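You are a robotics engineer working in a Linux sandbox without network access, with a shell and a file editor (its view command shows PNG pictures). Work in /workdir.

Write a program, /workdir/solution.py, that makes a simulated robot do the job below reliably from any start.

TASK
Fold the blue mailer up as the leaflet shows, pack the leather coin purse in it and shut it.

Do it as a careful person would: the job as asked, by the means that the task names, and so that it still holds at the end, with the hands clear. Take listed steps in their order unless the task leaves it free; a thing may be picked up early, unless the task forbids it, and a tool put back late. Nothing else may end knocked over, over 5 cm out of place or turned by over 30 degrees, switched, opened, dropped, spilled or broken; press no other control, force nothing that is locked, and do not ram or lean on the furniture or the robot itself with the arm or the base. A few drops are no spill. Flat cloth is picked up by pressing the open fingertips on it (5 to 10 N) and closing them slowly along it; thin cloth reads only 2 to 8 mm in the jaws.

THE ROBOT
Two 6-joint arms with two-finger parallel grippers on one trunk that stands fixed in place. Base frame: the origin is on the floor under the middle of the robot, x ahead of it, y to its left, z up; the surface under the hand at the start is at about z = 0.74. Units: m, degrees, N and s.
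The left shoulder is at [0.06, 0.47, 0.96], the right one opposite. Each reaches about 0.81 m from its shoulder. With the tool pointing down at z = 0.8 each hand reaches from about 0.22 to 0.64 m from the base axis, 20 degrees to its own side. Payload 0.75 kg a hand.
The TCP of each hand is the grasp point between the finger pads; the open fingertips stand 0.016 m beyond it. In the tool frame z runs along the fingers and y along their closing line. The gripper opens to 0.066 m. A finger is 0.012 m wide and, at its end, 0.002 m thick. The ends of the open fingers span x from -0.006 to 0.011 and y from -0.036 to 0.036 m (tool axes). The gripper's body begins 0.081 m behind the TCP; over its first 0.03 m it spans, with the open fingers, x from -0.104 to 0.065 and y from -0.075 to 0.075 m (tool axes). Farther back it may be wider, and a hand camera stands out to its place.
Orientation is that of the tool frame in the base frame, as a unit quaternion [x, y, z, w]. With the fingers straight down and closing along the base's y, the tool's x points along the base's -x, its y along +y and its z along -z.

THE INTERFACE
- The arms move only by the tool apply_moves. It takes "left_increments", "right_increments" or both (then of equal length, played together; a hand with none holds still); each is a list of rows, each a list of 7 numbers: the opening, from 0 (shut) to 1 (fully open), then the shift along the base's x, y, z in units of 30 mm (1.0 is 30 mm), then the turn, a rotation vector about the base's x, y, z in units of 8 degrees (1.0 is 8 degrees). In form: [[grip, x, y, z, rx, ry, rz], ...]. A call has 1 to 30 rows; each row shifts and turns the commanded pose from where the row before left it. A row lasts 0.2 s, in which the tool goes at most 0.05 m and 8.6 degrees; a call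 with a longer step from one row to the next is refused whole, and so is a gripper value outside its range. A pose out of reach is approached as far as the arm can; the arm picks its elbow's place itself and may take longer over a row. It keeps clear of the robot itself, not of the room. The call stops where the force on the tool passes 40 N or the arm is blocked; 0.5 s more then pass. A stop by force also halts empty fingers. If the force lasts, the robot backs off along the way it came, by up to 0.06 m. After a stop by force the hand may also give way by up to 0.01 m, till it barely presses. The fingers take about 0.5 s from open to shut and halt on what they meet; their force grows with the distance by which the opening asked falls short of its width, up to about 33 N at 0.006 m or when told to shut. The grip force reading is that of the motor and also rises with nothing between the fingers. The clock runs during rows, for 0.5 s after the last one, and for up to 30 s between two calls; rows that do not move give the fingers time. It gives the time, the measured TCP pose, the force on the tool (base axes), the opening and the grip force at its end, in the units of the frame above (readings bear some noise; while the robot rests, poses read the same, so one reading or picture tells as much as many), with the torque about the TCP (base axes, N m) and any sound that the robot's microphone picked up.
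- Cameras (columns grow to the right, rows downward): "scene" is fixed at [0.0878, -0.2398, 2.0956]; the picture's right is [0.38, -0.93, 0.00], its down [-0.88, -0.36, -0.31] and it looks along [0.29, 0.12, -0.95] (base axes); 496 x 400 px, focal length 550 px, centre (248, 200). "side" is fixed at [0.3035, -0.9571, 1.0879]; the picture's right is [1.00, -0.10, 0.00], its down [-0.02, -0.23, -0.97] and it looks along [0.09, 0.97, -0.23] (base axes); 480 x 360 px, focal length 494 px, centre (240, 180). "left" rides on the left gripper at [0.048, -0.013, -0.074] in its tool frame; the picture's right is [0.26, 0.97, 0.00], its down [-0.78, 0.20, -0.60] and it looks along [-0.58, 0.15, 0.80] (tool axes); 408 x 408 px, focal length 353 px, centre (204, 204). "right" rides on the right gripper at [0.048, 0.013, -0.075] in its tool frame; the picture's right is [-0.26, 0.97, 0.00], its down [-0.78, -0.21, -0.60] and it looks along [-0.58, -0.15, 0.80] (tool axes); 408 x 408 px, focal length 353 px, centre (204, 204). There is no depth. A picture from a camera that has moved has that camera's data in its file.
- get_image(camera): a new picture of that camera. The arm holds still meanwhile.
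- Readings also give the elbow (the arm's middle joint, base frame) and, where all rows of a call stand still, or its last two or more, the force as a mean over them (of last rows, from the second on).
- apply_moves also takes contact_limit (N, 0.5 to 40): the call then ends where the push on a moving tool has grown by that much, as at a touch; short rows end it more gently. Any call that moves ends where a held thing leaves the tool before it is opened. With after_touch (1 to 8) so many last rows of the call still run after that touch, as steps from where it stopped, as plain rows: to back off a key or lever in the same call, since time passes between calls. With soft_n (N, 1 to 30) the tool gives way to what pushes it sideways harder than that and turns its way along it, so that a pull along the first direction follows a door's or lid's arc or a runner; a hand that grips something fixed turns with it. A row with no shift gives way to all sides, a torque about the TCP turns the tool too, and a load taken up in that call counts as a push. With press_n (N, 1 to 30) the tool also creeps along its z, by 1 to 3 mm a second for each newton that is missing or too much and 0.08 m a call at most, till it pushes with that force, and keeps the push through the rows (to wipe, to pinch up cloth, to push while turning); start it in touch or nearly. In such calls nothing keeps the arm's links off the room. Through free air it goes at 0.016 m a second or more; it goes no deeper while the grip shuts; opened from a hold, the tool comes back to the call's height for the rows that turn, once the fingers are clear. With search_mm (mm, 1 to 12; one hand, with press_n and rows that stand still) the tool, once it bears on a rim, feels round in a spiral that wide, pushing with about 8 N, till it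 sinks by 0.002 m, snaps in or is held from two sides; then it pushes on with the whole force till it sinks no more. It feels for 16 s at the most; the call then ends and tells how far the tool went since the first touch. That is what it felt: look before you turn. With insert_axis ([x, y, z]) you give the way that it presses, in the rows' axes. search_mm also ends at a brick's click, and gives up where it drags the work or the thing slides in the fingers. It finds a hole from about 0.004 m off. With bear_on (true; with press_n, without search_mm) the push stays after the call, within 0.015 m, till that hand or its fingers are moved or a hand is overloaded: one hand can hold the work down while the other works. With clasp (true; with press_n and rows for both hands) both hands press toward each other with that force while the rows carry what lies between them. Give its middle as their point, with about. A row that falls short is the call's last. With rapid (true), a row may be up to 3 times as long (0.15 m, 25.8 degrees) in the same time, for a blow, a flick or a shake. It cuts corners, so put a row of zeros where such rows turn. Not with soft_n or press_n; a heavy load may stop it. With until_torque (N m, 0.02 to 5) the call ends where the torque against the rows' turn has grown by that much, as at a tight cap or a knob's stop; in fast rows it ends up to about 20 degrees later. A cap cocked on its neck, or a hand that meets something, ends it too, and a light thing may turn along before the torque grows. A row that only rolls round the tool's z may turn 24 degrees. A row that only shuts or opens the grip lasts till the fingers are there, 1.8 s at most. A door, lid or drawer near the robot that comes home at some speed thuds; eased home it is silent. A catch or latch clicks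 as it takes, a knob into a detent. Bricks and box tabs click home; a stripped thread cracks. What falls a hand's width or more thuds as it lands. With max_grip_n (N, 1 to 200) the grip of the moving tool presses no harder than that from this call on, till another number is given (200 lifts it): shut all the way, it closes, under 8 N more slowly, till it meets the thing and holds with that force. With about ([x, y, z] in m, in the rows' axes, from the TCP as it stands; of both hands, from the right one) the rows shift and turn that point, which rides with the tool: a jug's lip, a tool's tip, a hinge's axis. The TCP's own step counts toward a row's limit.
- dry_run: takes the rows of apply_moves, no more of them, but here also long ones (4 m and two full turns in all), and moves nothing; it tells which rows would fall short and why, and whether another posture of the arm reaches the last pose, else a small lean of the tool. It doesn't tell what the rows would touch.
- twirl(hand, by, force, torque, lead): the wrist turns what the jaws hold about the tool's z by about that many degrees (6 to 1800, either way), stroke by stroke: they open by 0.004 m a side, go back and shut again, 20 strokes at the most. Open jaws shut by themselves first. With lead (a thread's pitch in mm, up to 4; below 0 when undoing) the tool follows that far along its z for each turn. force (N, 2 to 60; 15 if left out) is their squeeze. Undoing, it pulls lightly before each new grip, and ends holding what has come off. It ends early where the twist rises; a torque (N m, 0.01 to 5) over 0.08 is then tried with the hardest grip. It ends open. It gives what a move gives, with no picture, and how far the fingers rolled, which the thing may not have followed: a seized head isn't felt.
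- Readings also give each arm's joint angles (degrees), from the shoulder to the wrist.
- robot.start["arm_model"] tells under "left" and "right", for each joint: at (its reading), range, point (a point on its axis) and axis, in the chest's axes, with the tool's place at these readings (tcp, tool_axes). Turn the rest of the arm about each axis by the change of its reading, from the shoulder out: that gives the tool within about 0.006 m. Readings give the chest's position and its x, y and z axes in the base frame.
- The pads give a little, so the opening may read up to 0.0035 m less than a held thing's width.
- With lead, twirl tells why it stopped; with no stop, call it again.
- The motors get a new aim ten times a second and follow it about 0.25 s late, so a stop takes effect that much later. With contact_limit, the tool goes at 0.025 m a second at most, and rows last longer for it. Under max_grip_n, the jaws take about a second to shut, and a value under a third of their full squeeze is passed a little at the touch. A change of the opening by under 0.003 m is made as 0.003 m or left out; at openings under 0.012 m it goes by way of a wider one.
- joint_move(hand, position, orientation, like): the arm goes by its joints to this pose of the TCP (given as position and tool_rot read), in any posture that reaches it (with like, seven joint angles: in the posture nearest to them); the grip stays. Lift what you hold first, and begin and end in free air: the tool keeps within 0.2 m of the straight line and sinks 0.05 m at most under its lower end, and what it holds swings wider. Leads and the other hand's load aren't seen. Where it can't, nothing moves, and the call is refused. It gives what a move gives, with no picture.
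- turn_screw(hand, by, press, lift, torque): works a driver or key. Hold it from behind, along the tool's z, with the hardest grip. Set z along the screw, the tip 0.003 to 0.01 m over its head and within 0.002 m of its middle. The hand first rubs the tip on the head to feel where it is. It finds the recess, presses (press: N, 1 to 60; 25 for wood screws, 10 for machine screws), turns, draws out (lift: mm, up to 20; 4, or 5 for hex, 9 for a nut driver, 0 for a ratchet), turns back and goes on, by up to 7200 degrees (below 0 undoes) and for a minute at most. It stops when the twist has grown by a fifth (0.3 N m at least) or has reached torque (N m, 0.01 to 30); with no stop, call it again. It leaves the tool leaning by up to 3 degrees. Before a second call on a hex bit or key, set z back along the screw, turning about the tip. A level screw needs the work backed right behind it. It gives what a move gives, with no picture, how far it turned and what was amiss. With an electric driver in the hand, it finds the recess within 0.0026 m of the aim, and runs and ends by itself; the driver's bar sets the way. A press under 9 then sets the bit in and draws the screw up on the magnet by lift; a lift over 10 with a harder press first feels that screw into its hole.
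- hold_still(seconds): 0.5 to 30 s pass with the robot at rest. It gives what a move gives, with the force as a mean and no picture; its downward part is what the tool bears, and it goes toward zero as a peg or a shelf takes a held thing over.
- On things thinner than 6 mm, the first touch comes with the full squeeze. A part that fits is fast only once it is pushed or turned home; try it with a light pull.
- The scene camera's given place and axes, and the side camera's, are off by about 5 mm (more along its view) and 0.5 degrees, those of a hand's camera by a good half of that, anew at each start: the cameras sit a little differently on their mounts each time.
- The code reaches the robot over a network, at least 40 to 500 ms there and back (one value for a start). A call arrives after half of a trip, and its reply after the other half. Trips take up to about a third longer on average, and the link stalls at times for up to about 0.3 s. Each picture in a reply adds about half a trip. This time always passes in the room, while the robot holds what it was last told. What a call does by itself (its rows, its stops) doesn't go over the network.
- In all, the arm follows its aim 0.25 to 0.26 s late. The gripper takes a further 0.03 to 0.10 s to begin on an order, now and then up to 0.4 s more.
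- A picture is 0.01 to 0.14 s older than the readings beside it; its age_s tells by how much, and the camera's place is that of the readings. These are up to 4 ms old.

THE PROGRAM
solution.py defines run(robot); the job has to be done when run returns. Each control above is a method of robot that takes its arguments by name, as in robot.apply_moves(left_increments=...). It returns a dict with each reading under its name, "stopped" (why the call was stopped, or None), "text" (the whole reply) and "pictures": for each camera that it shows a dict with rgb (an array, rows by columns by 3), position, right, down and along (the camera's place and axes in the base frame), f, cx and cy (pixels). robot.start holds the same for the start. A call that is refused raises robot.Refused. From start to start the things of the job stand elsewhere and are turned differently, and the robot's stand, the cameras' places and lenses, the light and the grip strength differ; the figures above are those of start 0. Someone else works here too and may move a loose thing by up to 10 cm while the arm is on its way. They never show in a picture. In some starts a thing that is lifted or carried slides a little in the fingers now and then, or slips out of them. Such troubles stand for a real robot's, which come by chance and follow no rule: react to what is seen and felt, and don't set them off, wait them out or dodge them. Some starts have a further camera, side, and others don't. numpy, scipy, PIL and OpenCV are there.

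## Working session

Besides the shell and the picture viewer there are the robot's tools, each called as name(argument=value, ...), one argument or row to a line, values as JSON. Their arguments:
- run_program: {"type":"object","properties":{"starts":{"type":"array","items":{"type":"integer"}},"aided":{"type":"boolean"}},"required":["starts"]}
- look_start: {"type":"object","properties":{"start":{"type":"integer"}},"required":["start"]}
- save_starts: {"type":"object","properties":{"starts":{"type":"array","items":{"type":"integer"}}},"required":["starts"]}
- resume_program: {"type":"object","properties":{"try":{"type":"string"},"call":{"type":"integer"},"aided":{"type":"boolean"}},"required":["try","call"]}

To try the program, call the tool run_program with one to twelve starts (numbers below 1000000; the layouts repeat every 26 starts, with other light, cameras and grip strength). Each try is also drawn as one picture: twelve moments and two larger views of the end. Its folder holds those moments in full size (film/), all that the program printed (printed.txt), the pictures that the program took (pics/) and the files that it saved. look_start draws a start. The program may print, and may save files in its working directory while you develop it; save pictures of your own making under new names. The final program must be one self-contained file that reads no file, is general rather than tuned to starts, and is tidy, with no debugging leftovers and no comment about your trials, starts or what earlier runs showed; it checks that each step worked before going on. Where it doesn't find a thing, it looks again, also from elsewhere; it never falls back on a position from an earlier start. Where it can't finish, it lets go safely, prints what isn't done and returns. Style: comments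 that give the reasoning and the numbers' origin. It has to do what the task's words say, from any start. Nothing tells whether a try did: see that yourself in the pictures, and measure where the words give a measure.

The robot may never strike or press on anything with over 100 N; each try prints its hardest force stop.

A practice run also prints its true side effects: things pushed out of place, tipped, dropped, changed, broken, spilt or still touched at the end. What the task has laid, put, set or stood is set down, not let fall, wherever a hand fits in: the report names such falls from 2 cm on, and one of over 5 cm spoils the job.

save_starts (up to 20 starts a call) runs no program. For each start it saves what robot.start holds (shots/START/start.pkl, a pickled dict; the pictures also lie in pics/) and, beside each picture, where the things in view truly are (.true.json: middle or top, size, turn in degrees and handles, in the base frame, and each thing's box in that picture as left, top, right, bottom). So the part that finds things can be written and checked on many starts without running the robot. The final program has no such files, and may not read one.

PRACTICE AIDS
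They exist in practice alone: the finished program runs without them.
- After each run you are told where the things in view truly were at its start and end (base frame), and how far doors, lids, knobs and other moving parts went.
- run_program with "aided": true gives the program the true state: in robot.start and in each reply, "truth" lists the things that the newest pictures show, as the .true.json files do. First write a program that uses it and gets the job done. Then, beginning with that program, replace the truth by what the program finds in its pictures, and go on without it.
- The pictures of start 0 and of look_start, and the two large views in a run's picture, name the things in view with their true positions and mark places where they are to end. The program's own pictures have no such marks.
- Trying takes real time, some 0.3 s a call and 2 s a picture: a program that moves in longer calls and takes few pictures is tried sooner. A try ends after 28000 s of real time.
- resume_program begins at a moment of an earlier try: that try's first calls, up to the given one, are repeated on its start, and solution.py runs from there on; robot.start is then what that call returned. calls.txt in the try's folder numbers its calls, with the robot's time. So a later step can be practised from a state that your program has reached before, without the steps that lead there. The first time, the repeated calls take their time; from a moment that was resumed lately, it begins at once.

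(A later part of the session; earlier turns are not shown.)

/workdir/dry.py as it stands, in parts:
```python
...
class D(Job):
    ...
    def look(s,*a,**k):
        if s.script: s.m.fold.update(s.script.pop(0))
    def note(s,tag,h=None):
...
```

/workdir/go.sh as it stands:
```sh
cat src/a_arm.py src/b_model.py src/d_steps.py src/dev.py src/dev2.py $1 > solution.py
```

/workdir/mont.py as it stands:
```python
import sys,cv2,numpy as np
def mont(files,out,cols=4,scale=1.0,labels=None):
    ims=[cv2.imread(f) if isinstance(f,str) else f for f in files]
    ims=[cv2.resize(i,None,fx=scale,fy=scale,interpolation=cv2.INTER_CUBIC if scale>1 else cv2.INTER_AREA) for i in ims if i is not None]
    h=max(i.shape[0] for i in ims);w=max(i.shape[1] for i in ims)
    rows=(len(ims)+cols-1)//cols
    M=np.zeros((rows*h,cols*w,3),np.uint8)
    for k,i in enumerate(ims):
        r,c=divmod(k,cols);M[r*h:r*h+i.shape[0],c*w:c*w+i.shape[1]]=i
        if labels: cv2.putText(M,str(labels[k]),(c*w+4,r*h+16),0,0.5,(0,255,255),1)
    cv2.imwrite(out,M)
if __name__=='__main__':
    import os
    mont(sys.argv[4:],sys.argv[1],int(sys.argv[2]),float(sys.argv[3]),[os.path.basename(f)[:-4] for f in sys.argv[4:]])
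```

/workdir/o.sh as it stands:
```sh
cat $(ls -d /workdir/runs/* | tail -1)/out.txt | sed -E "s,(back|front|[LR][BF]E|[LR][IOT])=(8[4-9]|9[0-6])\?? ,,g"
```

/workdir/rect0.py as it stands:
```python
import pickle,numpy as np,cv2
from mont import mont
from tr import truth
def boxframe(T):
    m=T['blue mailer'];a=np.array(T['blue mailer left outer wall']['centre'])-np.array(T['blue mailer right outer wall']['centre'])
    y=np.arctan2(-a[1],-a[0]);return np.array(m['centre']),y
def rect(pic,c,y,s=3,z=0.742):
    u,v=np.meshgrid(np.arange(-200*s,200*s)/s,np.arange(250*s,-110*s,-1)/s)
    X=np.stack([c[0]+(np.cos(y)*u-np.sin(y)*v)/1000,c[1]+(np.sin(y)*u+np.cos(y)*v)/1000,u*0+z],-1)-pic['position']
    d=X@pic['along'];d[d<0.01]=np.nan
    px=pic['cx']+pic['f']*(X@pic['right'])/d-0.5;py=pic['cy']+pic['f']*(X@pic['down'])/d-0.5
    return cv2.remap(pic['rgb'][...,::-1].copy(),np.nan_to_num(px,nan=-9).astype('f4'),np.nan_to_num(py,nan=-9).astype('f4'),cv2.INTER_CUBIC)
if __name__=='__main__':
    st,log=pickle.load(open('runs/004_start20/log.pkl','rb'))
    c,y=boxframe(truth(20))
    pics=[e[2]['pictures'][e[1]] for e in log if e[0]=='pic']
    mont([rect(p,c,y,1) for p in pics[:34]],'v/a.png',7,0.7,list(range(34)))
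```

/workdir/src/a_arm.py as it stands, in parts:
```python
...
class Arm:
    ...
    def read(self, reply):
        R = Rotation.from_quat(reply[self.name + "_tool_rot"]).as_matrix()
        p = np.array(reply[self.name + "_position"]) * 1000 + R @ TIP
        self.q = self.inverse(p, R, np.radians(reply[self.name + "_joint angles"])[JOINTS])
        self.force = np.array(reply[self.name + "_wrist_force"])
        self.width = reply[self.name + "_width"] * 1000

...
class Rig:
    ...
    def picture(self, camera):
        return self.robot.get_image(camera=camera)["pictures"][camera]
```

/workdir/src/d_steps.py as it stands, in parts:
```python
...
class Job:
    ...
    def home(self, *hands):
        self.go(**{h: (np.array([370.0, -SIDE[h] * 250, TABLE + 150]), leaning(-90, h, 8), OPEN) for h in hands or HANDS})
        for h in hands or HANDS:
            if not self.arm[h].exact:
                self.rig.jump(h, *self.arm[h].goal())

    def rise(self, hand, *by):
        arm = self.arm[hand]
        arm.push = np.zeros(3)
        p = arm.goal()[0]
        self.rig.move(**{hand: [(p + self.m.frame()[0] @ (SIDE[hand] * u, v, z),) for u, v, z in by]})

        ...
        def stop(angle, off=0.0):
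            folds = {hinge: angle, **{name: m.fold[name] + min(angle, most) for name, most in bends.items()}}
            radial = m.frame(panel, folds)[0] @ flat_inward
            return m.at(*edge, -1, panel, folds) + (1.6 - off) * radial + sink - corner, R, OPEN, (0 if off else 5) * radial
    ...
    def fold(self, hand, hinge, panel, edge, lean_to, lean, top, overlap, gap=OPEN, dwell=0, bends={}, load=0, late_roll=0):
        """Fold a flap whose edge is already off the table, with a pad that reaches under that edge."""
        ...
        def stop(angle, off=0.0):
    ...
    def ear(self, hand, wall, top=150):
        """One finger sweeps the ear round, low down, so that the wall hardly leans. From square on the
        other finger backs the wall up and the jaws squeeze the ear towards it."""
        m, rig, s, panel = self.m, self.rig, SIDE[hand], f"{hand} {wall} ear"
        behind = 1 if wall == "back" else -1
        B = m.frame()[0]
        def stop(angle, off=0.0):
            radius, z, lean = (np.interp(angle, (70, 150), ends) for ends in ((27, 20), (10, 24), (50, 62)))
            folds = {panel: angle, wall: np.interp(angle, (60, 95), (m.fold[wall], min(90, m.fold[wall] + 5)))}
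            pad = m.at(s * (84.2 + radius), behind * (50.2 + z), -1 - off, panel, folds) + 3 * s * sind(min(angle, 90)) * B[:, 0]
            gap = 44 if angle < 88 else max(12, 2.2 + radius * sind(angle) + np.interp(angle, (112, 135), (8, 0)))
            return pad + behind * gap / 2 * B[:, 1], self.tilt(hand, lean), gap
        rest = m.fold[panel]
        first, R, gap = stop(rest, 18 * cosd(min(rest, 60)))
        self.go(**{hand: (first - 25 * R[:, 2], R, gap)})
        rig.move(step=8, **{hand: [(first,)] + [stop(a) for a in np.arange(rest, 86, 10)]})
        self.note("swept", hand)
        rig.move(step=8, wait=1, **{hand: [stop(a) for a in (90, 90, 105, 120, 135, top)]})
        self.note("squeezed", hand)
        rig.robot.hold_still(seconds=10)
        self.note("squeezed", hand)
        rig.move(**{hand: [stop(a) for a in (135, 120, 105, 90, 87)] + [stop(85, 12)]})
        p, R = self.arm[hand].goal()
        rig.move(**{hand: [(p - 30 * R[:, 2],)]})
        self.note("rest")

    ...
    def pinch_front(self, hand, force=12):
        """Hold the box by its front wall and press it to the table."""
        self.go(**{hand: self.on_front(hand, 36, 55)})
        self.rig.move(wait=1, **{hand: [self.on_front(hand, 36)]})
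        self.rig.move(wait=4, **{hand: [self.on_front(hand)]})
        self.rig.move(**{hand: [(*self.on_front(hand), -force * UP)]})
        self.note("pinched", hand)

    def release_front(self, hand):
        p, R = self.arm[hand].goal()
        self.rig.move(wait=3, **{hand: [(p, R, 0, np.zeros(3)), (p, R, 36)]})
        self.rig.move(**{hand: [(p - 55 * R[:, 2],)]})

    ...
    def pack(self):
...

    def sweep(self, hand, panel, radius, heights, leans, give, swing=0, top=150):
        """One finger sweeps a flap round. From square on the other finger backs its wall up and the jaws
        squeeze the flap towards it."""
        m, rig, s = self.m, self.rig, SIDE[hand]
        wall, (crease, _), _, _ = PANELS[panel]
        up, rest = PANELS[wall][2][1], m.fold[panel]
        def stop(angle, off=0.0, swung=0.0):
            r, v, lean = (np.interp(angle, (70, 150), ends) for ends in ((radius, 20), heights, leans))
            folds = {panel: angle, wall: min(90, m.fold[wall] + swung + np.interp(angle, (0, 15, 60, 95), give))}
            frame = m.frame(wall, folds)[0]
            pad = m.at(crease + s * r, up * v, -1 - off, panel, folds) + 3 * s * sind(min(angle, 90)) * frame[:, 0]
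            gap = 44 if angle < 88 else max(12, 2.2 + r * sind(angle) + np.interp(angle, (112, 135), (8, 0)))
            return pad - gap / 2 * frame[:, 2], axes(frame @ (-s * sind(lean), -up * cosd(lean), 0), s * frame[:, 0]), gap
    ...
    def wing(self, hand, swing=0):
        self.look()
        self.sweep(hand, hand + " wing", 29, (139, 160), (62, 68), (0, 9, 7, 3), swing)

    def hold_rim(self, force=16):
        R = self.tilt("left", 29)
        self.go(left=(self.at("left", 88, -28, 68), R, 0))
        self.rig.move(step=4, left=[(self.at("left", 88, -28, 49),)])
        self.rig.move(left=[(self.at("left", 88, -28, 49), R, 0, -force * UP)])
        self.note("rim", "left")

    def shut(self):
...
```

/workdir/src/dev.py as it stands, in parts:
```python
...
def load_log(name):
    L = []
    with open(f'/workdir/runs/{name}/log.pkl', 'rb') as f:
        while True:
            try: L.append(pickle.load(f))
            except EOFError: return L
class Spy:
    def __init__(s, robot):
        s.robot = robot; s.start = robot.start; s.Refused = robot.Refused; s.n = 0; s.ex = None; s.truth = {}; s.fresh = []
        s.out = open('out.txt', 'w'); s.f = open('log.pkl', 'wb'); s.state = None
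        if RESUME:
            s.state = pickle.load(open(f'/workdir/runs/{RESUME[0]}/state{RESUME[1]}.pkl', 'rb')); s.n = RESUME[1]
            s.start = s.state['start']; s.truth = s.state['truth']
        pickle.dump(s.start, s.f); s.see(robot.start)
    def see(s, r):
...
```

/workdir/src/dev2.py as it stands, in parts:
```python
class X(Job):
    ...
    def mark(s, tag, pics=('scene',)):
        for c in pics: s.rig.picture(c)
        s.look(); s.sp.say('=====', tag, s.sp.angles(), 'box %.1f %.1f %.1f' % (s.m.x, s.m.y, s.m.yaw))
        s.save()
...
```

```bash
cd /workdir && python3 - <<'E'
s=open('src/d_steps.py').read()
s=s.replace("def sweep(self, hand, panel, radius, heights, leans, give, swing=0, top=150):","def sweep(self, hand, panel, radii, heights, leans, give, top, swing=0):")
s=s.replace("""            r, v, lean = (np.interp(angle, (70, 150), ends) for ends in ((radius, 20), heights, leans))
""","""            r = np.interp(angle, (70, 115, top), radii)
            v, lean = (np.interp(angle, (70, 150), ends) for ends in (heights, leans))
""")
s=s.replace("""[stop(a) for a in (90, 90, 105, 120, 135, top)]})
        self.note("squeezed", hand)
        back""","""[stop(a) for a in (90, 90, 105, 120, 135, 150, top)]})
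        self.note("squeezed", hand)
        back""")
s=s.replace('self.sweep(hand, hand + " wing", 29, (139, 160), (62, 68), (0, 9, 7, 3), swing)','self.sweep(hand, hand + " wing", (29, 27, 42), (139, 156), (62, 72), (0, 12, 8, 2), 164, swing)')
open('src/d_steps.py','w').write(s)
E
cat > e26.py <<'E'
RESUME=('054_start20',270)
def steps(j):
    j.rig.picture('scene');j.look();j.look()
    j.wing('right');j.release_front('left');j.home();j.mark('wing r')
    j.pinch_front('right');j.wing('left',-64);j.release_front('right');j.home();j.mark('wing l',('scene','side'))
    j.pack();j.home();j.mark('packed')
    if min(j.m.fold['left wing'],j.m.fold['right wing'])<80: return
    j.hold_rim();j.look();j.shut();j.rise('left',(10,0,25));j.home();j.mark('shut',('scene','side'))
E
sh go.sh e26.py
```

```text
(no output)
```

resume_program(
  try="054_start20",
  call=270,
  aided=true,
)

```text
start 20: the program ran to its end; ended at 796 s after 58 calls; force stops 0; side effects: none; picture: runs/055_start20/film.png
truly, at the start (base frame, m): blue mailer middle [0.383, 0.064, 0.741], turned -94.0 degrees; leather coin purse middle [0.456, -0.198, 0.752], turned 50.0 degrees; blue mailer inside top [0.387, 0.063, 0.742], turned -94.0 degrees; blue mailer left outer wall middle [0.391, 0.174, 0.741], turned to -0.0 degrees (shut 90.0, open 0.0); blue mailer left wall top middle [0.393, 0.201, 0.741], turned to -0.0 degrees (shut 90.0, open 0.0); blue mailer left inner wall middle [0.395, 0.226, 0.741], turned to 0.0 degrees (shut 90.0, open 0.0); blue mailer left front ear middle [0.318, 0.175, 0.741], turned to -0.0 degrees (shut 90.0, open 0.0); blue mailer left back ear middle [0.464, 0.164, 0.741], turned to 0.0 degrees (shut 90.0, open 0.0); blue mailer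 front wall middle [0.309, 0.069, 0.741], turned to 0.0 degrees (shut 90.0, open 0.0); blue mailer back wall middle [0.458, 0.058, 0.741], turned to -0.0 degrees (shut 90.0, open 0.0); blue mailer left lid wing middle [0.54, 0.146, 0.741], turned to 0.0 degrees (shut 90.0, open 0.0); blue mailer lid middle [0.531, 0.052, 0.741], turned to -0.0 degrees (shut 90.0, open 0.0); blue mailer right outer wall middle [0.375, -0.047, 0.741], turned to -0.0 degrees (shut 90.0, open 0.0); blue mailer right front ear middle [0.302, -0.037, 0.741], turned to -0.0 degrees (shut 90.0, open 0.0); blue mailer right back ear middle [0.448, -0.048, 0.741], turned to 0.0 degrees (shut 90.0, open 0.0); blue mailer right inner wall middle [0.371, -0.099, 0.741], turned to 0.0 degrees (shut 90.0, open 0.0)
truly, at the end (base frame, m): blue mailer middle [0.389, -0.003, 0.741], turned -93.0 degrees; leather coin purse middle [0.391, -0.002, 0.754], turned 88.0 degrees; blue mailer inside top [0.393, -0.003, 0.742], turned -93.0 degrees; blue mailer right wall top middle [0.385, -0.087, 0.789], turned to 94.7 degrees (shut 90.0, open 0.0); blue mailer left wall top middle [0.393, 0.082, 0.789], turned to 92.5 degrees (shut 90.0, open 0.0); blue mailer right outer wall middle [0.385, -0.09, 0.765], turned to 89.4 degrees (shut 90.0, open 0.0); blue mailer right front ear middle [0.356, -0.086, 0.764], turned to 89.4 degrees (shut 90.0, open 0.0); blue mailer right inner wall middle [0.385, -0.084, 0.765], turned to 84.4 degrees (shut 90.0, open 0.0); blue mailer right lid wing middle [0.385, -0.078, 0.77], turned to 97.2 degrees (shut 90.0, open 0.0); blue mailer right back ear middle [0.414, -0.088, 0.763], turned to 89.4 degrees (shut 90.0, open 0.0); blue mailer left outer wall middle [0.393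, 0.084, 0.765], turned to 89.4 degrees (shut 90.0, open 0.0); blue mailer left inner wall middle [0.393, 0.078, 0.765], turned to 86.7 degrees (shut 90.0, open 0.0); blue mailer left lid wing middle [0.392, 0.071, 0.77], turned to 103.2 degrees (shut 90.0, open 0.0); blue mailer lid middle [0.389, -0.003, 0.787], turned to 91.2 degrees (shut 90.0, open 0.0); blue mailer tuck flap middle [0.34, -0.001, 0.764], turned to 88.3 degrees (shut 90.0, open 0.0); blue mailer front wall middle [0.338, 0.0, 0.765], turned to 89.3 degrees (shut 90.0, open 0.0)
truly, parts that move: blue mailer left outer wall turns from 90 (shut) to 0 (open) degrees: -0 at the start, -0 to 90.5 on the way, 89.4 at the end; blue mailer left wall top turns from 90 (shut) to 0 (open) degrees: -0 at the start, -0 to 92.5 on the way, 92.5 at the end; blue mailer left inner wall turns from 90 (shut) to 0 (open) degrees: 0 at the start, 0 to 86.7 on the way, 86.7 at the end; blue mailer left front ear turns from 90 (shut) to 0 (open) degrees: -0 at the start, -0 to 90 on the way, 89.4 at the end; blue mailer left back ear turns from 90 (shut) to 0 (open) degrees: 0 at the start, 0 to 90 on the way, 89.4 at the end; blue mailer front wall turns from 90 (shut) to 0 (open) degrees: 0 at the start, 0 to 91.6 on the way, 89.3 at the end; blue mailer back wall turns from 90 (shut) to 0 (open) degrees: -0 at the start, -0 to 91.6 on the way, 89.4 at the end; blue mailer left lid wing turns from 90 (shut) to 0 (open) degrees: 0 at the start, 0 to 172 on the way, 103.2 at the end
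```

```bash
cd /workdir && sh o.sh; ls runs/$(ls runs | tail -1)/pics
```

```text
273 half r at [104.7  53.1  90.9] err [2.4 5.3 2. ] F [-3. 12. -7.] w44.0 lid=10 RW=27 tuck=68? | 395 -3 -90.5 2
274 swept r at [85.3 42.5 90. ] err [ 1.8  1.4 -1.3] F [ 7. -9.  5.] w44.4 lid=3 RW=78 tuck=68? | 395 -3 -90.4 2
275 squeezed r at [ 40.9  43.3 104.5] err [ 0.9  1.2 -0.8] F [  8. -10.   5.] w14.1 RW=162 tuck=68 | 396 -3 -90.2 2
276 squeezed r at [ 40.9  43.3 104.5] err [ 0.9  1.2 -0.8] F [  8. -10.   5.] w14.1 RW=162 tuck=68 | 396 -2 -90.3 1
278 rest  RW=97 tuck=68? | 396 -3 -91.2 1
282 ===== wing r RW=97 tuck=68 box 396.3 -3.5 -90.9
286 pinched r at [ 30.5 -52.1  29.3] err [-0.5 -0.9  0.3] F [ 5. -6. 17.] w1.9 RW=97 tuck=68? | 394 -3 -90.6 
288 half l at [-103.6   53.1   92.2] err [-1.8  4.1  3.3] F [ 3. 14. -7.] w43.3 LW=26 lid=11? RW=97 tuck=68? | 393 -2 -90.6 2
289 swept l at [-86.3  46.6  88.4] err [-2.8  3.6 -3.3] F [ -8. -10.   4.] w43.7 LW=77 lid=4 RW=97 tuck=68? | 393 -2 -90.4 1
290 squeezed l at [-41.4  45.2 101.9] err [-1.4  0.8 -3.7] F [ -8. -11.   5.] w14.4 LW=162 RW=97? tuck=68 | 394 -2 -90.7 
292 squeezed l at [-39.1  99.3  79.8] err [ 0.9 -0.4  0.2] F [ -8. -20.   8.] w12.2 LW=172 lid=-53 RW=97? tuck=68 | 394 -2 -90.6 
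295 rest  LW=104 lid=-31? RW=97? tuck=68? | 394 -2 -90.5 
300 ===== wing l LW=104 lid=-31? RW=97 tuck=68 box 393.6 -2.3 -90.4
303 purse r at [337.5 106.    8.5] err [ 3.5 -1.5 -2.5] F [-2.  5.  9.] w45.9 LW=104 lid=-30 RW=97 tuck=68 | 394 -2 -90.4 
305 over r at [  0.8 -16.   85.5] err [ 0.8 -1.   0.6] F [ 18. -10.  -0.] w45.9 LW=104 lid=-30 RW=97 tuck=68 | 394 -2 -90.4 
306 in r at [ 2.7  2.3 10.4] err [ 2.7  0.3 -3.6] F [11. -7.  7.] w45.9 LW=104? lid=-30 RW=97? tuck=68? | 394 -2 -90.4 
307 open r at [1.7 2.6 9.4] err [ 1.7  0.6 -4.6] F [ 6. -4.  4.] w54.8 LW=104? lid=-30 RW=97? tuck=68? | 394 -2 -90.4 
308 out r at [ 60.  -17.6  99.6] err [ 0.   2.4 -0.4] F [-16.  10.  -3.] w54.8 LW=104 lid=-30 RW=97 tuck=68 | 394 -2 -90.4 
310 ===== packed LW=104 lid=-31? RW=97 tuck=68 box 393.6 -2.3 -90.4
313 rim l at [-88.1 -28.   49.5] err [-0.1 -0.   0.5] F [ 8.  9. 19.] w0.0 LW=104 lid=-30 RW=97? tuck=68 | 394 -2 -90.3 
316 pushed r at [ 25.3  -2.2 125.1] err [ 0.3  1.8 -1.1] F [-9. 11. -7.] w61.8 LW=103 lid=18 RW=97 tuck=68 | 393 -1 -90.6 1
317 pushed r at [ 25.6 -19.1 117.9] err [0.6 3.1 0.6] F [-7. 12. -7.] w62.2 LW=103 lid=31 RW=97 tuck=68 | 393 -1 -90.6 1
318 pushed r at [ 24.8 -29.4 109.1] err [-0.2  3.5  0.2] F [-1.  2.  6.] w61.8 LW=103 lid=41 RW=97 tuck=68 | 392 -2 -91.1 1
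319 pushed r at [ 25.2 -39.4  99.5] err [0.2 2.5 0.8] F [0. 4. 5.] w62.2 LW=103 lid=50 RW=97 tuck=68 | 391 -2 -91.5 1
320 cornered r at [ 21.8 -26.9  96.2] err [-3.2 -3.5  2.5] F [-7.  7. -4.] w25.2 LW=103 lid=52 RW=97 tuck=117 | 388 -4 -93.5 
321 entered r at [ 21.5 -26.5  69.4] err [-3.5 -1.4  2.9] F [ 6. -7.  8.] w38.9 LW=103 lid=70 RW=97 tuck=114 | 389 -3 -92.7 
322 down r at [ 23.6 -49.3  57.2] err [-1.4  1.8  2.8] F [ 6. -6.  8.] w50.0 LW=103 lid=86 RW=97 tuck=94 | 389 -3 -92.7 
323 pressed r at [ 25.1 -52.1  49.4] err [ 0.1 -1.  -5. ] F [ 1. -2. 12.] w50.0 LW=103 lid=91 RW=97 tuck=88 | 389 -3 -92.6 
324 off r at [ 25.6 -52.3  83.2] err [ 0.6 -1.5 -1.2] F [-8.  8. -9.] w50.0 LW=103 lid=91 RW=97 tuck=88 | 389 -3 -92.6 
328 ===== shut LW=103 lid=91 RW=97 tuck=88? box 389.0 -2.7 -92.7
329_scene.json
329_scene.png
341_scene.json
341_scene.png
359_scene.json
359_scene.png
360_side.json
360_side.png
370_scene.json
370_scene.png
387_scene.json
387_scene.png
388_side.json
388_side.png
```

```bash
cd /workdir
P=runs/055_start20/pics; python3 mont.py v/a.png 2 1.6 $P/359_scene.png $P/360_side.png $P/387_scene.png $P/388_side.png; cat runs/055_start20/printed.txt | head; python3 - <<'E'
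exec(open('/workdir/src/dev.py').read().split('class Spy')[0].replace('np.set_','#'))
L=load_log('055_start20')
for x in L[1:]:
    if x[0] in (322,323,324): print(x[3]['text'][-500:]);print()
E
```

```text
333, 1.1888]
right_position: [0.3327, -0.0425, 0.803]
right_tool_rot: [0.633, -0.617, -0.33, -0.33]
right_wrist_force: [-5.7, -5.5, 8.4]
right_moment: [-0.21, -0.19, -0.06]
right_width: 0.05
right_grasp_force: 0.1
right_joint angles: [43.7, 35.3, 0.0, 112.9, 106.7, 39.1, -143.2]
right_elbow: [0.2209, -0.317, 1.1699]
right joints allow a turn about the tool's z of: [320.0, -30.0]
chest position: [-0.0002, -0.0002, 0.96]
chest axes: [[1.0, 0.0, 0.0002], [0.0, 1.0, 0.0001], [-0.0002, -0.0001, 1.0]]

0.0439, 0.7956]
right_tool_rot: [0.646, -0.61, -0.323, -0.326]
right_wrist_force: [-1.7, -0.8, 12.4]
right_mean force: [-0.54, -1.02, 10.96]
right_moment: [0.18, -0.18, 0.05]
right_width: 0.05
right_grasp_force: 0.1
right_joint angles: [43.9, 36.0, 0.0, 112.8, 105.9, 38.7, -144.3]
right_elbow: [0.222, -0.314, 1.168]
right joints allow a turn about the tool's z of: [320.0, -30.0]
chest position: [-0.0003, -0.0002, 0.96]
chest axes: [[1.0, 0.0, 0.0003], [0.0, 1.0, 0.0001], [-0.0003, -0.0001, 1.0]]

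 -0.0444, 0.8288]
right_tool_rot: [0.632, -0.622, -0.327, -0.327]
right_wrist_force: [7.9, 8.1, -8.8]
right_mean force: [7.42, 7.59, -9.07]
right_moment: [0.12, 0.09, 0.02]
right_width: 0.05
right_grasp_force: 0.0
right_joint angles: [43.9, 30.6, 0.0, 113.9, 101.9, 37.6, -136.6]
right_elbow: [0.207, -0.3281, 1.1879]
right joints allow a turn about the tool's z of: [310.0, -40.0]
chest position: [-0.0002, -0.0002, 0.96]
chest axes: [[1.0, 0.0, 0.0002], [0.0, 1.0, 0.0001], [-0.0002, -0.0001, 1.0]]
```

View /workdir/v/a.png

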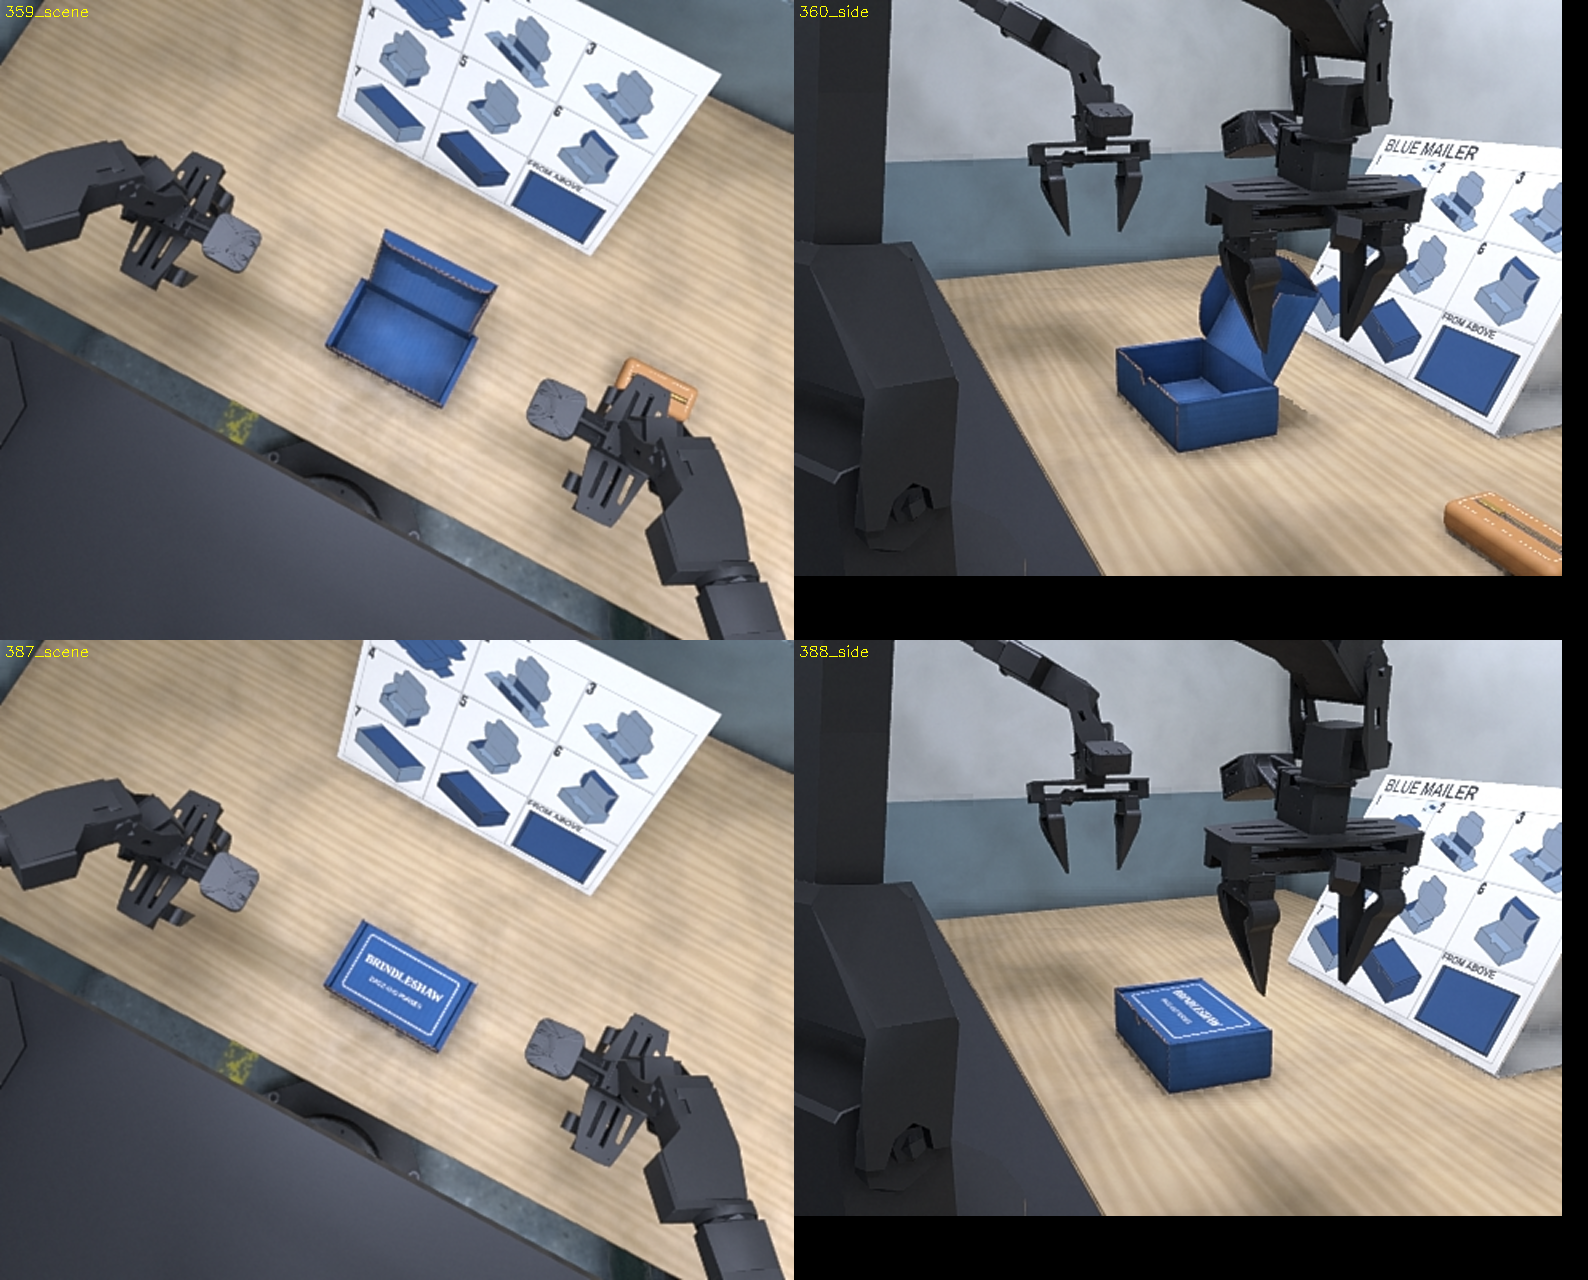

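```bash
cd /workdir && mkdir -p bak && cp -r src bak/src_055 && cat cal0.py; cat fit0.py; ls runs/004_start20 runs/004_start20/pics | head -60; cat runs/004_start20/solution.py | tail -50
```

```text
from fit0 import *
from kin0 import *
from scipy.optimize import least_squares
np.set_printoptions(suppress=True,linewidth=200,precision=2)
def grav(k,q):
    p,R,Jm,P,A=k.fk(q,True)
    pts=[((P[1]+P[2])/2,0.8,2),((P[2]+P[4])/2,0.75,3),(P[4]+R[:,2]*0.09,0.75,6)]
    t=np.zeros(6)
    for x,m,n in pts:
        for i in range(n): t[i]+=np.cross(x-P[i],[0,0,-9.81*m])@A[i]
    return t,Jm
for s in(17,20):
    st,log=pickle.load(open(f'runs/004_start{s}/log.pkl','rb'))
    c,y=boxframe(truth(s))
    for h in('left','right'):
        k=Kin(st,h);D=[]
        for e in log:
            if e[0]=='move': cm=e[1][h]
            if e[0]!='pic' or e[1]!=h:continue
            p=e[2]['pictures'][h];o=fit(p,c,y);r=e[3]
            if o['n']<50 or o['rms']>0.8: continue
            q=k.ik(np.array(r[h+'_position']),Rot.from_quat(r[h+'_tool_rot']).as_matrix(),np.radians(r[h+'_joint angles'])[J])
            qc=k.ik(cm[0],Rot.from_quat(cm[1]).as_matrix(),q)
            M0=np.c_[p['right'],p['down'],p['along']];M=np.c_[o['right'],o['down'],o['along']]
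            err=np.r_[o['position']-p['position'],Rot.from_matrix(M@M0.T).as_rotvec()]
            t,Jm=grav(k,q);pt,R=k.fk(q)
            Jc=Jm.copy();Jc[:3]+=np.cross(Jm[3:].T,p['position']-pt).T
            tip=err[:3]+np.cross(err[3:],pt+R[:,2]*.016-p['position'])
            D.append((err,Jc,R,t,qc-q,o['cov'],pt+R[:,2]*.016-p['position']))
            if s==17 and h=='left':print(o['n'],round(o['rms'],2),'tip',tip*1000,'rot',np.degrees(err[3:]),'sd',np.sqrt(np.diag(o['cov']))[:3]*1000,t)
        for name,use in(('off',[0]),('off+mount',[0,1]),('+grav',[0,1,2]),('+back',[0,1,2,3]),('+base',[0,1,2,3,4])):
            A=[];b=[];L=[]
            for err,Jc,R,t,dq,cov,lev in D:
                blocks=[Jc*0.03,np.block([[R*0.003,0*R],[0*R,R*0.005]]),Jc*t*np.array([.01,.01,.01,.05,.05,.05]),Jc*np.tanh(dq/0.005)*0.01,np.eye(6)*0.003]
                A.append(np.hstack([blocks[i] for i in use]));b.append(err)
                S=np.eye(6);S[:3,3:]=-np.array([[0,-lev[2],lev[1]],[lev[2],0,-lev[0]],[-lev[1],lev[0],0]]);L.append(S)
            Ws=[np.linalg.inv(np.linalg.cholesky(d[5]+np.diag([.0005**2]*3+[.002**2]*3))) for d in D]
            def solve(idx):
                AA=np.vstack([Ws[i]@A[i] for i in idx]);bb=np.hstack([Ws[i]@b[i] for i in idx])
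                return np.linalg.solve(AA.T@AA+np.eye(AA.shape[1]),AA.T@bb)
            n=len(D);res=np.array([L[i]@(b[i]-A[i]@solve([j for j in range(n) if j!=i])) for i in range(n)])
            print(s,h,n,name,'loo tip rms',np.sqrt((res**2).mean(0))[:3]*1000,np.degrees(np.sqrt((res**2).mean(0))[3:]))
            if name=='+back':
                x=solve(range(n));print('   off',np.degrees(x[:6]*.03),'mount',x[6:9]*3,np.degrees(x[9:12]*.005),'grav deg/Nm',np.degrees(x[12:18]*np.array([.01,.01,.01,.05,.05,.05])),'back',np.degrees(x[18:]*.01))
import pickle,numpy as np,cv2
from scipy.spatial.transform import Rotation as Rot
from scipy.ndimage import map_coordinates
from rect0 import *
HALF=[(0,-88),(7.4,-91.2),(10.5,-98.6),(84.2,-98.6),(84.2,-96.7),(105,-95.4),(130,-81),(130,-58),(127,-54.2),(127,-52.2),(134.3,-52.2),(134.3,-48.7),(185.5,-45.5),(185.5,-10),(185.5,-5),(185.5,0),(185.5,5),(185.5,10),
(185.5,45.5),(134.3,48.7),(134.3,52.2),(127,52.2),(127,54.2),(130,58),(130,81),(105,95.4),(84.2,96.7),(84.2,98.6),(77.1,98.6),(77.1,101.3),(88,106),(96,113.3),(106.4,127.8),(114.8,143.5),(114.8,180),(77.1,192.5),(77.1,198.4),(72,198.4),(72,219),(70.3,227),(66,234),(59,238.7),(51,240.3),(0,240.3)]
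def samples(half,ds=4):
    poly=np.array(half+[(-u,v) for u,v in half[-2:0:-1]],float);P=[];N=[]
    for a,b in zip(poly,np.roll(poly,-1,0)):
        L=np.linalg.norm(b-a)
        if L<8: continue
        t=(b-a)/L
        for s in np.arange(2,L-1.9,ds): P.append(a+t*s);N.append([t[1],-t[0]])
    return np.array(P)/1000,np.array(N)
def proj(X,C,M,pic):
    Y=(X-C)@M;z=np.maximum(Y[:,2],1e-3)
    return np.c_[pic['cx']-0.5+pic['f']*Y[:,0]/z,pic['cy']-0.5+pic['f']*Y[:,1]/z]
def fit(pic,c,y,half=HALF,z=0.742):
    P,N=samples(half);R2=np.array([[np.cos(y),-np.sin(y)],[np.sin(y),np.cos(y)]])
    X=np.c_[P@R2.T+c[:2],np.full(len(P),z)];Nw=np.c_[N@R2.T,0*P[:,0]];Tw=np.c_[-Nw[:,1],Nw[:,0],0*P[:,0]]
    im=pic['rgb'].astype('f4');D=im[...,2]-im[...,0];Lm=im.sum(2)
    C=pic['position'].copy();M=Rot.from_matrix(np.c_[pic['right'],pic['down'],pic['along']]).as_matrix();C0=C.copy();M0=M.copy()
    for rng in(40,40,25,15,8,5,3,3):
        p=proj(X,C,M,pic);t=proj(X+Tw*1e-3,C,M,pic)-p;t/=np.linalg.norm(t,axis=1)[:,None]+1e-9
        n=np.c_[t[:,1],-t[:,0]];n*=np.sign(((proj(X+Nw*1e-3,C,M,pic)-p)*n).sum(1))[:,None]
        s=np.arange(-rng-4,rng+4.01,0.5);q=p[:,None]+n[:,None]*s[None,:,None]
        d=map_coordinates(D,[q[...,1],q[...,0]],order=1,cval=np.nan)
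        ins=d[:,:-16];out=d[:,16:];gr=d[:,7:-9]-d[:,9:-7]
        ok=(ins>35)&(out<-15);sc=np.where(ok,np.nan_to_num(gr),0)*(1-0.3*np.abs(s[8:-8])/rng)
        k=sc.argmax(1);good=sc.max(1)>8
        off=np.zeros(len(p))
        for i in np.where(good)[0]:
            seg=d[i,k[i]:k[i]+17];lv=seg[0]*0.5;j=np.argmax(seg<lv);off[i]=s[k[i]+j-1]+0.5*(seg[j-1]-lv)/(seg[j-1]-seg[j]+1e-6)
        tgt=p+n*off[:,None]
        for it in range(4):
            def res(x):
                return ((proj(X[good],C+x[:3],Rot.from_rotvec(x[3:]).as_matrix()@M,pic)-tgt[good])*n[good]).sum(1)
            r=res(np.zeros(6));Jm=np.array([(res(e*1e-5)-r)/1e-5 for e in np.eye(6)]).T
            w=1/(1+(r/(rng/6))**2)/(rng/6)**2
            pr=np.diag([1/0.01**2]*3+[1/0.05**2]*3);x0=np.r_[C-C0,Rot.from_matrix(M@M0.T).as_rotvec()]
            H=Jm.T@(Jm*w[:,None])+pr;x=-np.linalg.solve(H,Jm.T@(w*r)+pr@x0)
            C=C+x[:3];M=Rot.from_rotvec(x[3:]).as_matrix()@M
    o=dict(pic);o.update(position=C,right=M[:,0],down=M[:,1],along=M[:,2],n=good.sum(),rms=np.median(np.abs(r)),cov=np.linalg.inv(H))
    return o
if __name__=='__main__':
    acc=[]
    for s in(17,20):
        st,log=pickle.load(open(f'runs/004_start{s}/log.pkl','rb'))
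        c,y=boxframe(truth(s))
        for e in log:
            if e[0]!='pic' or e[1] not in('left','right'):continue
            p=e[2]['pictures'][e[1]];o=fit(p,c,y)
            if o['n']>70 and o['rms']<0.8:
                im=rect(o,c,y,5).astype('f4');im[im.sum(2)<190]=np.nan;acc.append(im[:,1000:].astype('f2'));acc.append(im[:,999::-1].astype('f2'))
    print(len(acc))
    im=np.nan_to_num(np.vstack([np.nanmedian(np.array([a[i:i+100] for a in acc],'f4'),0) for i in range(0,1800,100)])).astype('u1')
    cv2.imwrite('v/avg.png',im)
runs/004_start20:
calls.txt
film
film.png
log.pkl
pics
printed.txt
solution.py

runs/004_start20/pics:
000_left.json
000_left.png
000_right.json
000_right.png
000_scene.json
000_scene.png
000_side.json
000_side.png
004_left.json
004_left.png
006_left.json
006_left.png
009_left.json
009_left.png
011_left.json
011_left.png
014_left.json
014_left.png
016_left.json
016_left.png
019_left.json
019_left.png
021_left.json
021_left.png
024_left.json
024_left.png
026_left.json
026_left.png
028_left.json
028_left.png
031_left.json
031_left.png
033_left.json
033_left.png
036_left.json
036_left.png
038_left.json
038_left.png
041_left.json
041_left.png
046_right.json
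046_right.png
048_right.json
048_right.png
051_right.json
051_right.png
053_right.json
053_right.png
056_right.json
056_right.png
        for a in range(0,n,30):
            args={}
            for h,v in paths.items():
                p0,R0=s.cmd[h];rows=[]
                for p,R,g in v[a:a+30]:
                    rows.append([float(g),*map(float,(p-p0)/0.03),*map(float,(R*R0.inv()).as_rotvec(degrees=True)/8)])
                    p0,R0=p,R
                args[h+'_increments']=rows;s.cmd[h]=(p0,R0);s.grip[h]=g
            s.r=s.robot.apply_moves(**args,**kw)
            s.log.append(('move',{h:(s.cmd[h][0],s.cmd[h][1].as_quat()) for h in HANDS},s.r))
            if s.r['stopped']:
                print('STOPPED',s.r['stopped'])
                for h in paths: s.cmd[h]=s.read(h)
                break
        return s.r
    def go(s,h,p,R=None,g=None,step=0.03,hold=0,**kw):
        v=s.line(h,p,R,g,step);return s.play({h:v+[v[-1]]*hold},**kw)
    def look(s,cam):
        r=s.robot.get_image(camera=cam)
        for t in r.get('truth',[]): s.truth[t['name']]=t
        s.log.append(('pic',cam,r,s.r))
        return r['pictures'][cam]
    def show(s,h,tag=''):
        p,R=s.read(h);c,C=s.cmd[h]
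        print(tag,h,'p',p,'err mm',((p-c)*1000).round(1),'rot',(R*C.inv()).as_rotvec(degrees=True).round(1),'F',s.r[h+'_wrist_force'],'w',s.r[h+'_width'])
    def dump(s):
        pickle.dump((s.robot.start,s.log),open('log.pkl','wb'))
def run(robot):
    g=Rig(robot);rng=np.random.default_rng(0)
    m=g.truth['blue mailer'];c=np.array(m['centre'])
    for h,sg in(('left',1),('right',-1)):
        o='left' if h=='right' else 'right'
        g.go(o,[0.33,-sg*0.40,1.0],frame([0,0,-1],[-1,0,0]))
        k=0
        while k<16:
            tilt=np.radians(rng.uniform(5,40));az=np.radians(rng.uniform(20,120))
            z=[np.sin(tilt)*np.cos(az),-sg*np.sin(tilt)*np.sin(az),-np.cos(tilt)]
            ro=np.radians(rng.uniform(-80,100))
            R=frame(z,[-np.cos(ro),sg*np.sin(ro),0.0])
            M=R.as_matrix();al=M@np.array([-0.58,sg*0.15,0.8]);cp=M@np.array([0.048,-sg*0.013,-0.074])
            if al[2]>-0.6: continue
            tgt=c+np.array([rng.uniform(-0.04,0.14),sg*rng.uniform(-0.03,0.1),0])
            hz=rng.uniform(0.06,0.16)
            t=(hz+cp[2])/-al[2];p=tgt-al*t-cp
            w=p-0.2*M[:,2]
            if p[0]<0.27 or np.linalg.norm(w-[0.06,sg*0.47,0.96])>0.58: continue
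            g.go(h,p,R,hold=2);g.show(h,k);g.look(h);k+=1
        g.go(h,[0.33,sg*0.40,1.0],frame([0,0,-1],[-1,0,0]))
    g.look('scene');g.look('side')
    g.dump()
```

```bash
cd /workdir && cat mont.py; python3 mont.py v/a.png 6 0.66 $(for i in $(seq 0 25); do echo shots/$i/pics/*scene.png; done); ls shots/0 shots/0/pics
```

```text
import sys,cv2,numpy as np
def mont(files,out,cols=4,scale=1.0,labels=None):
    ims=[cv2.imread(f) if isinstance(f,str) else f for f in files]
    ims=[cv2.resize(i,None,fx=scale,fy=scale,interpolation=cv2.INTER_CUBIC if scale>1 else cv2.INTER_AREA) for i in ims if i is not None]
    h=max(i.shape[0] for i in ims);w=max(i.shape[1] for i in ims)
    rows=(len(ims)+cols-1)//cols
    M=np.zeros((rows*h,cols*w,3),np.uint8)
    for k,i in enumerate(ims):
        r,c=divmod(k,cols);M[r*h:r*h+i.shape[0],c*w:c*w+i.shape[1]]=i
        if labels: cv2.putText(M,str(labels[k]),(c*w+4,r*h+16),0,0.5,(0,255,255),1)
    cv2.imwrite(out,M)
if __name__=='__main__':
    import os
    mont(sys.argv[4:],sys.argv[1],int(sys.argv[2]),float(sys.argv[3]),[os.path.basename(f)[:-4] for f in sys.argv[4:]])
shots/0:
pics
start.pkl

shots/0/pics:
000_left.json
000_left.png
000_left.true.json
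000_right.json
000_right.png
000_right.true.json
000_scene.json
000_scene.png
000_scene.true.json
000_side.json
000_side.png
000_side.true.json
```

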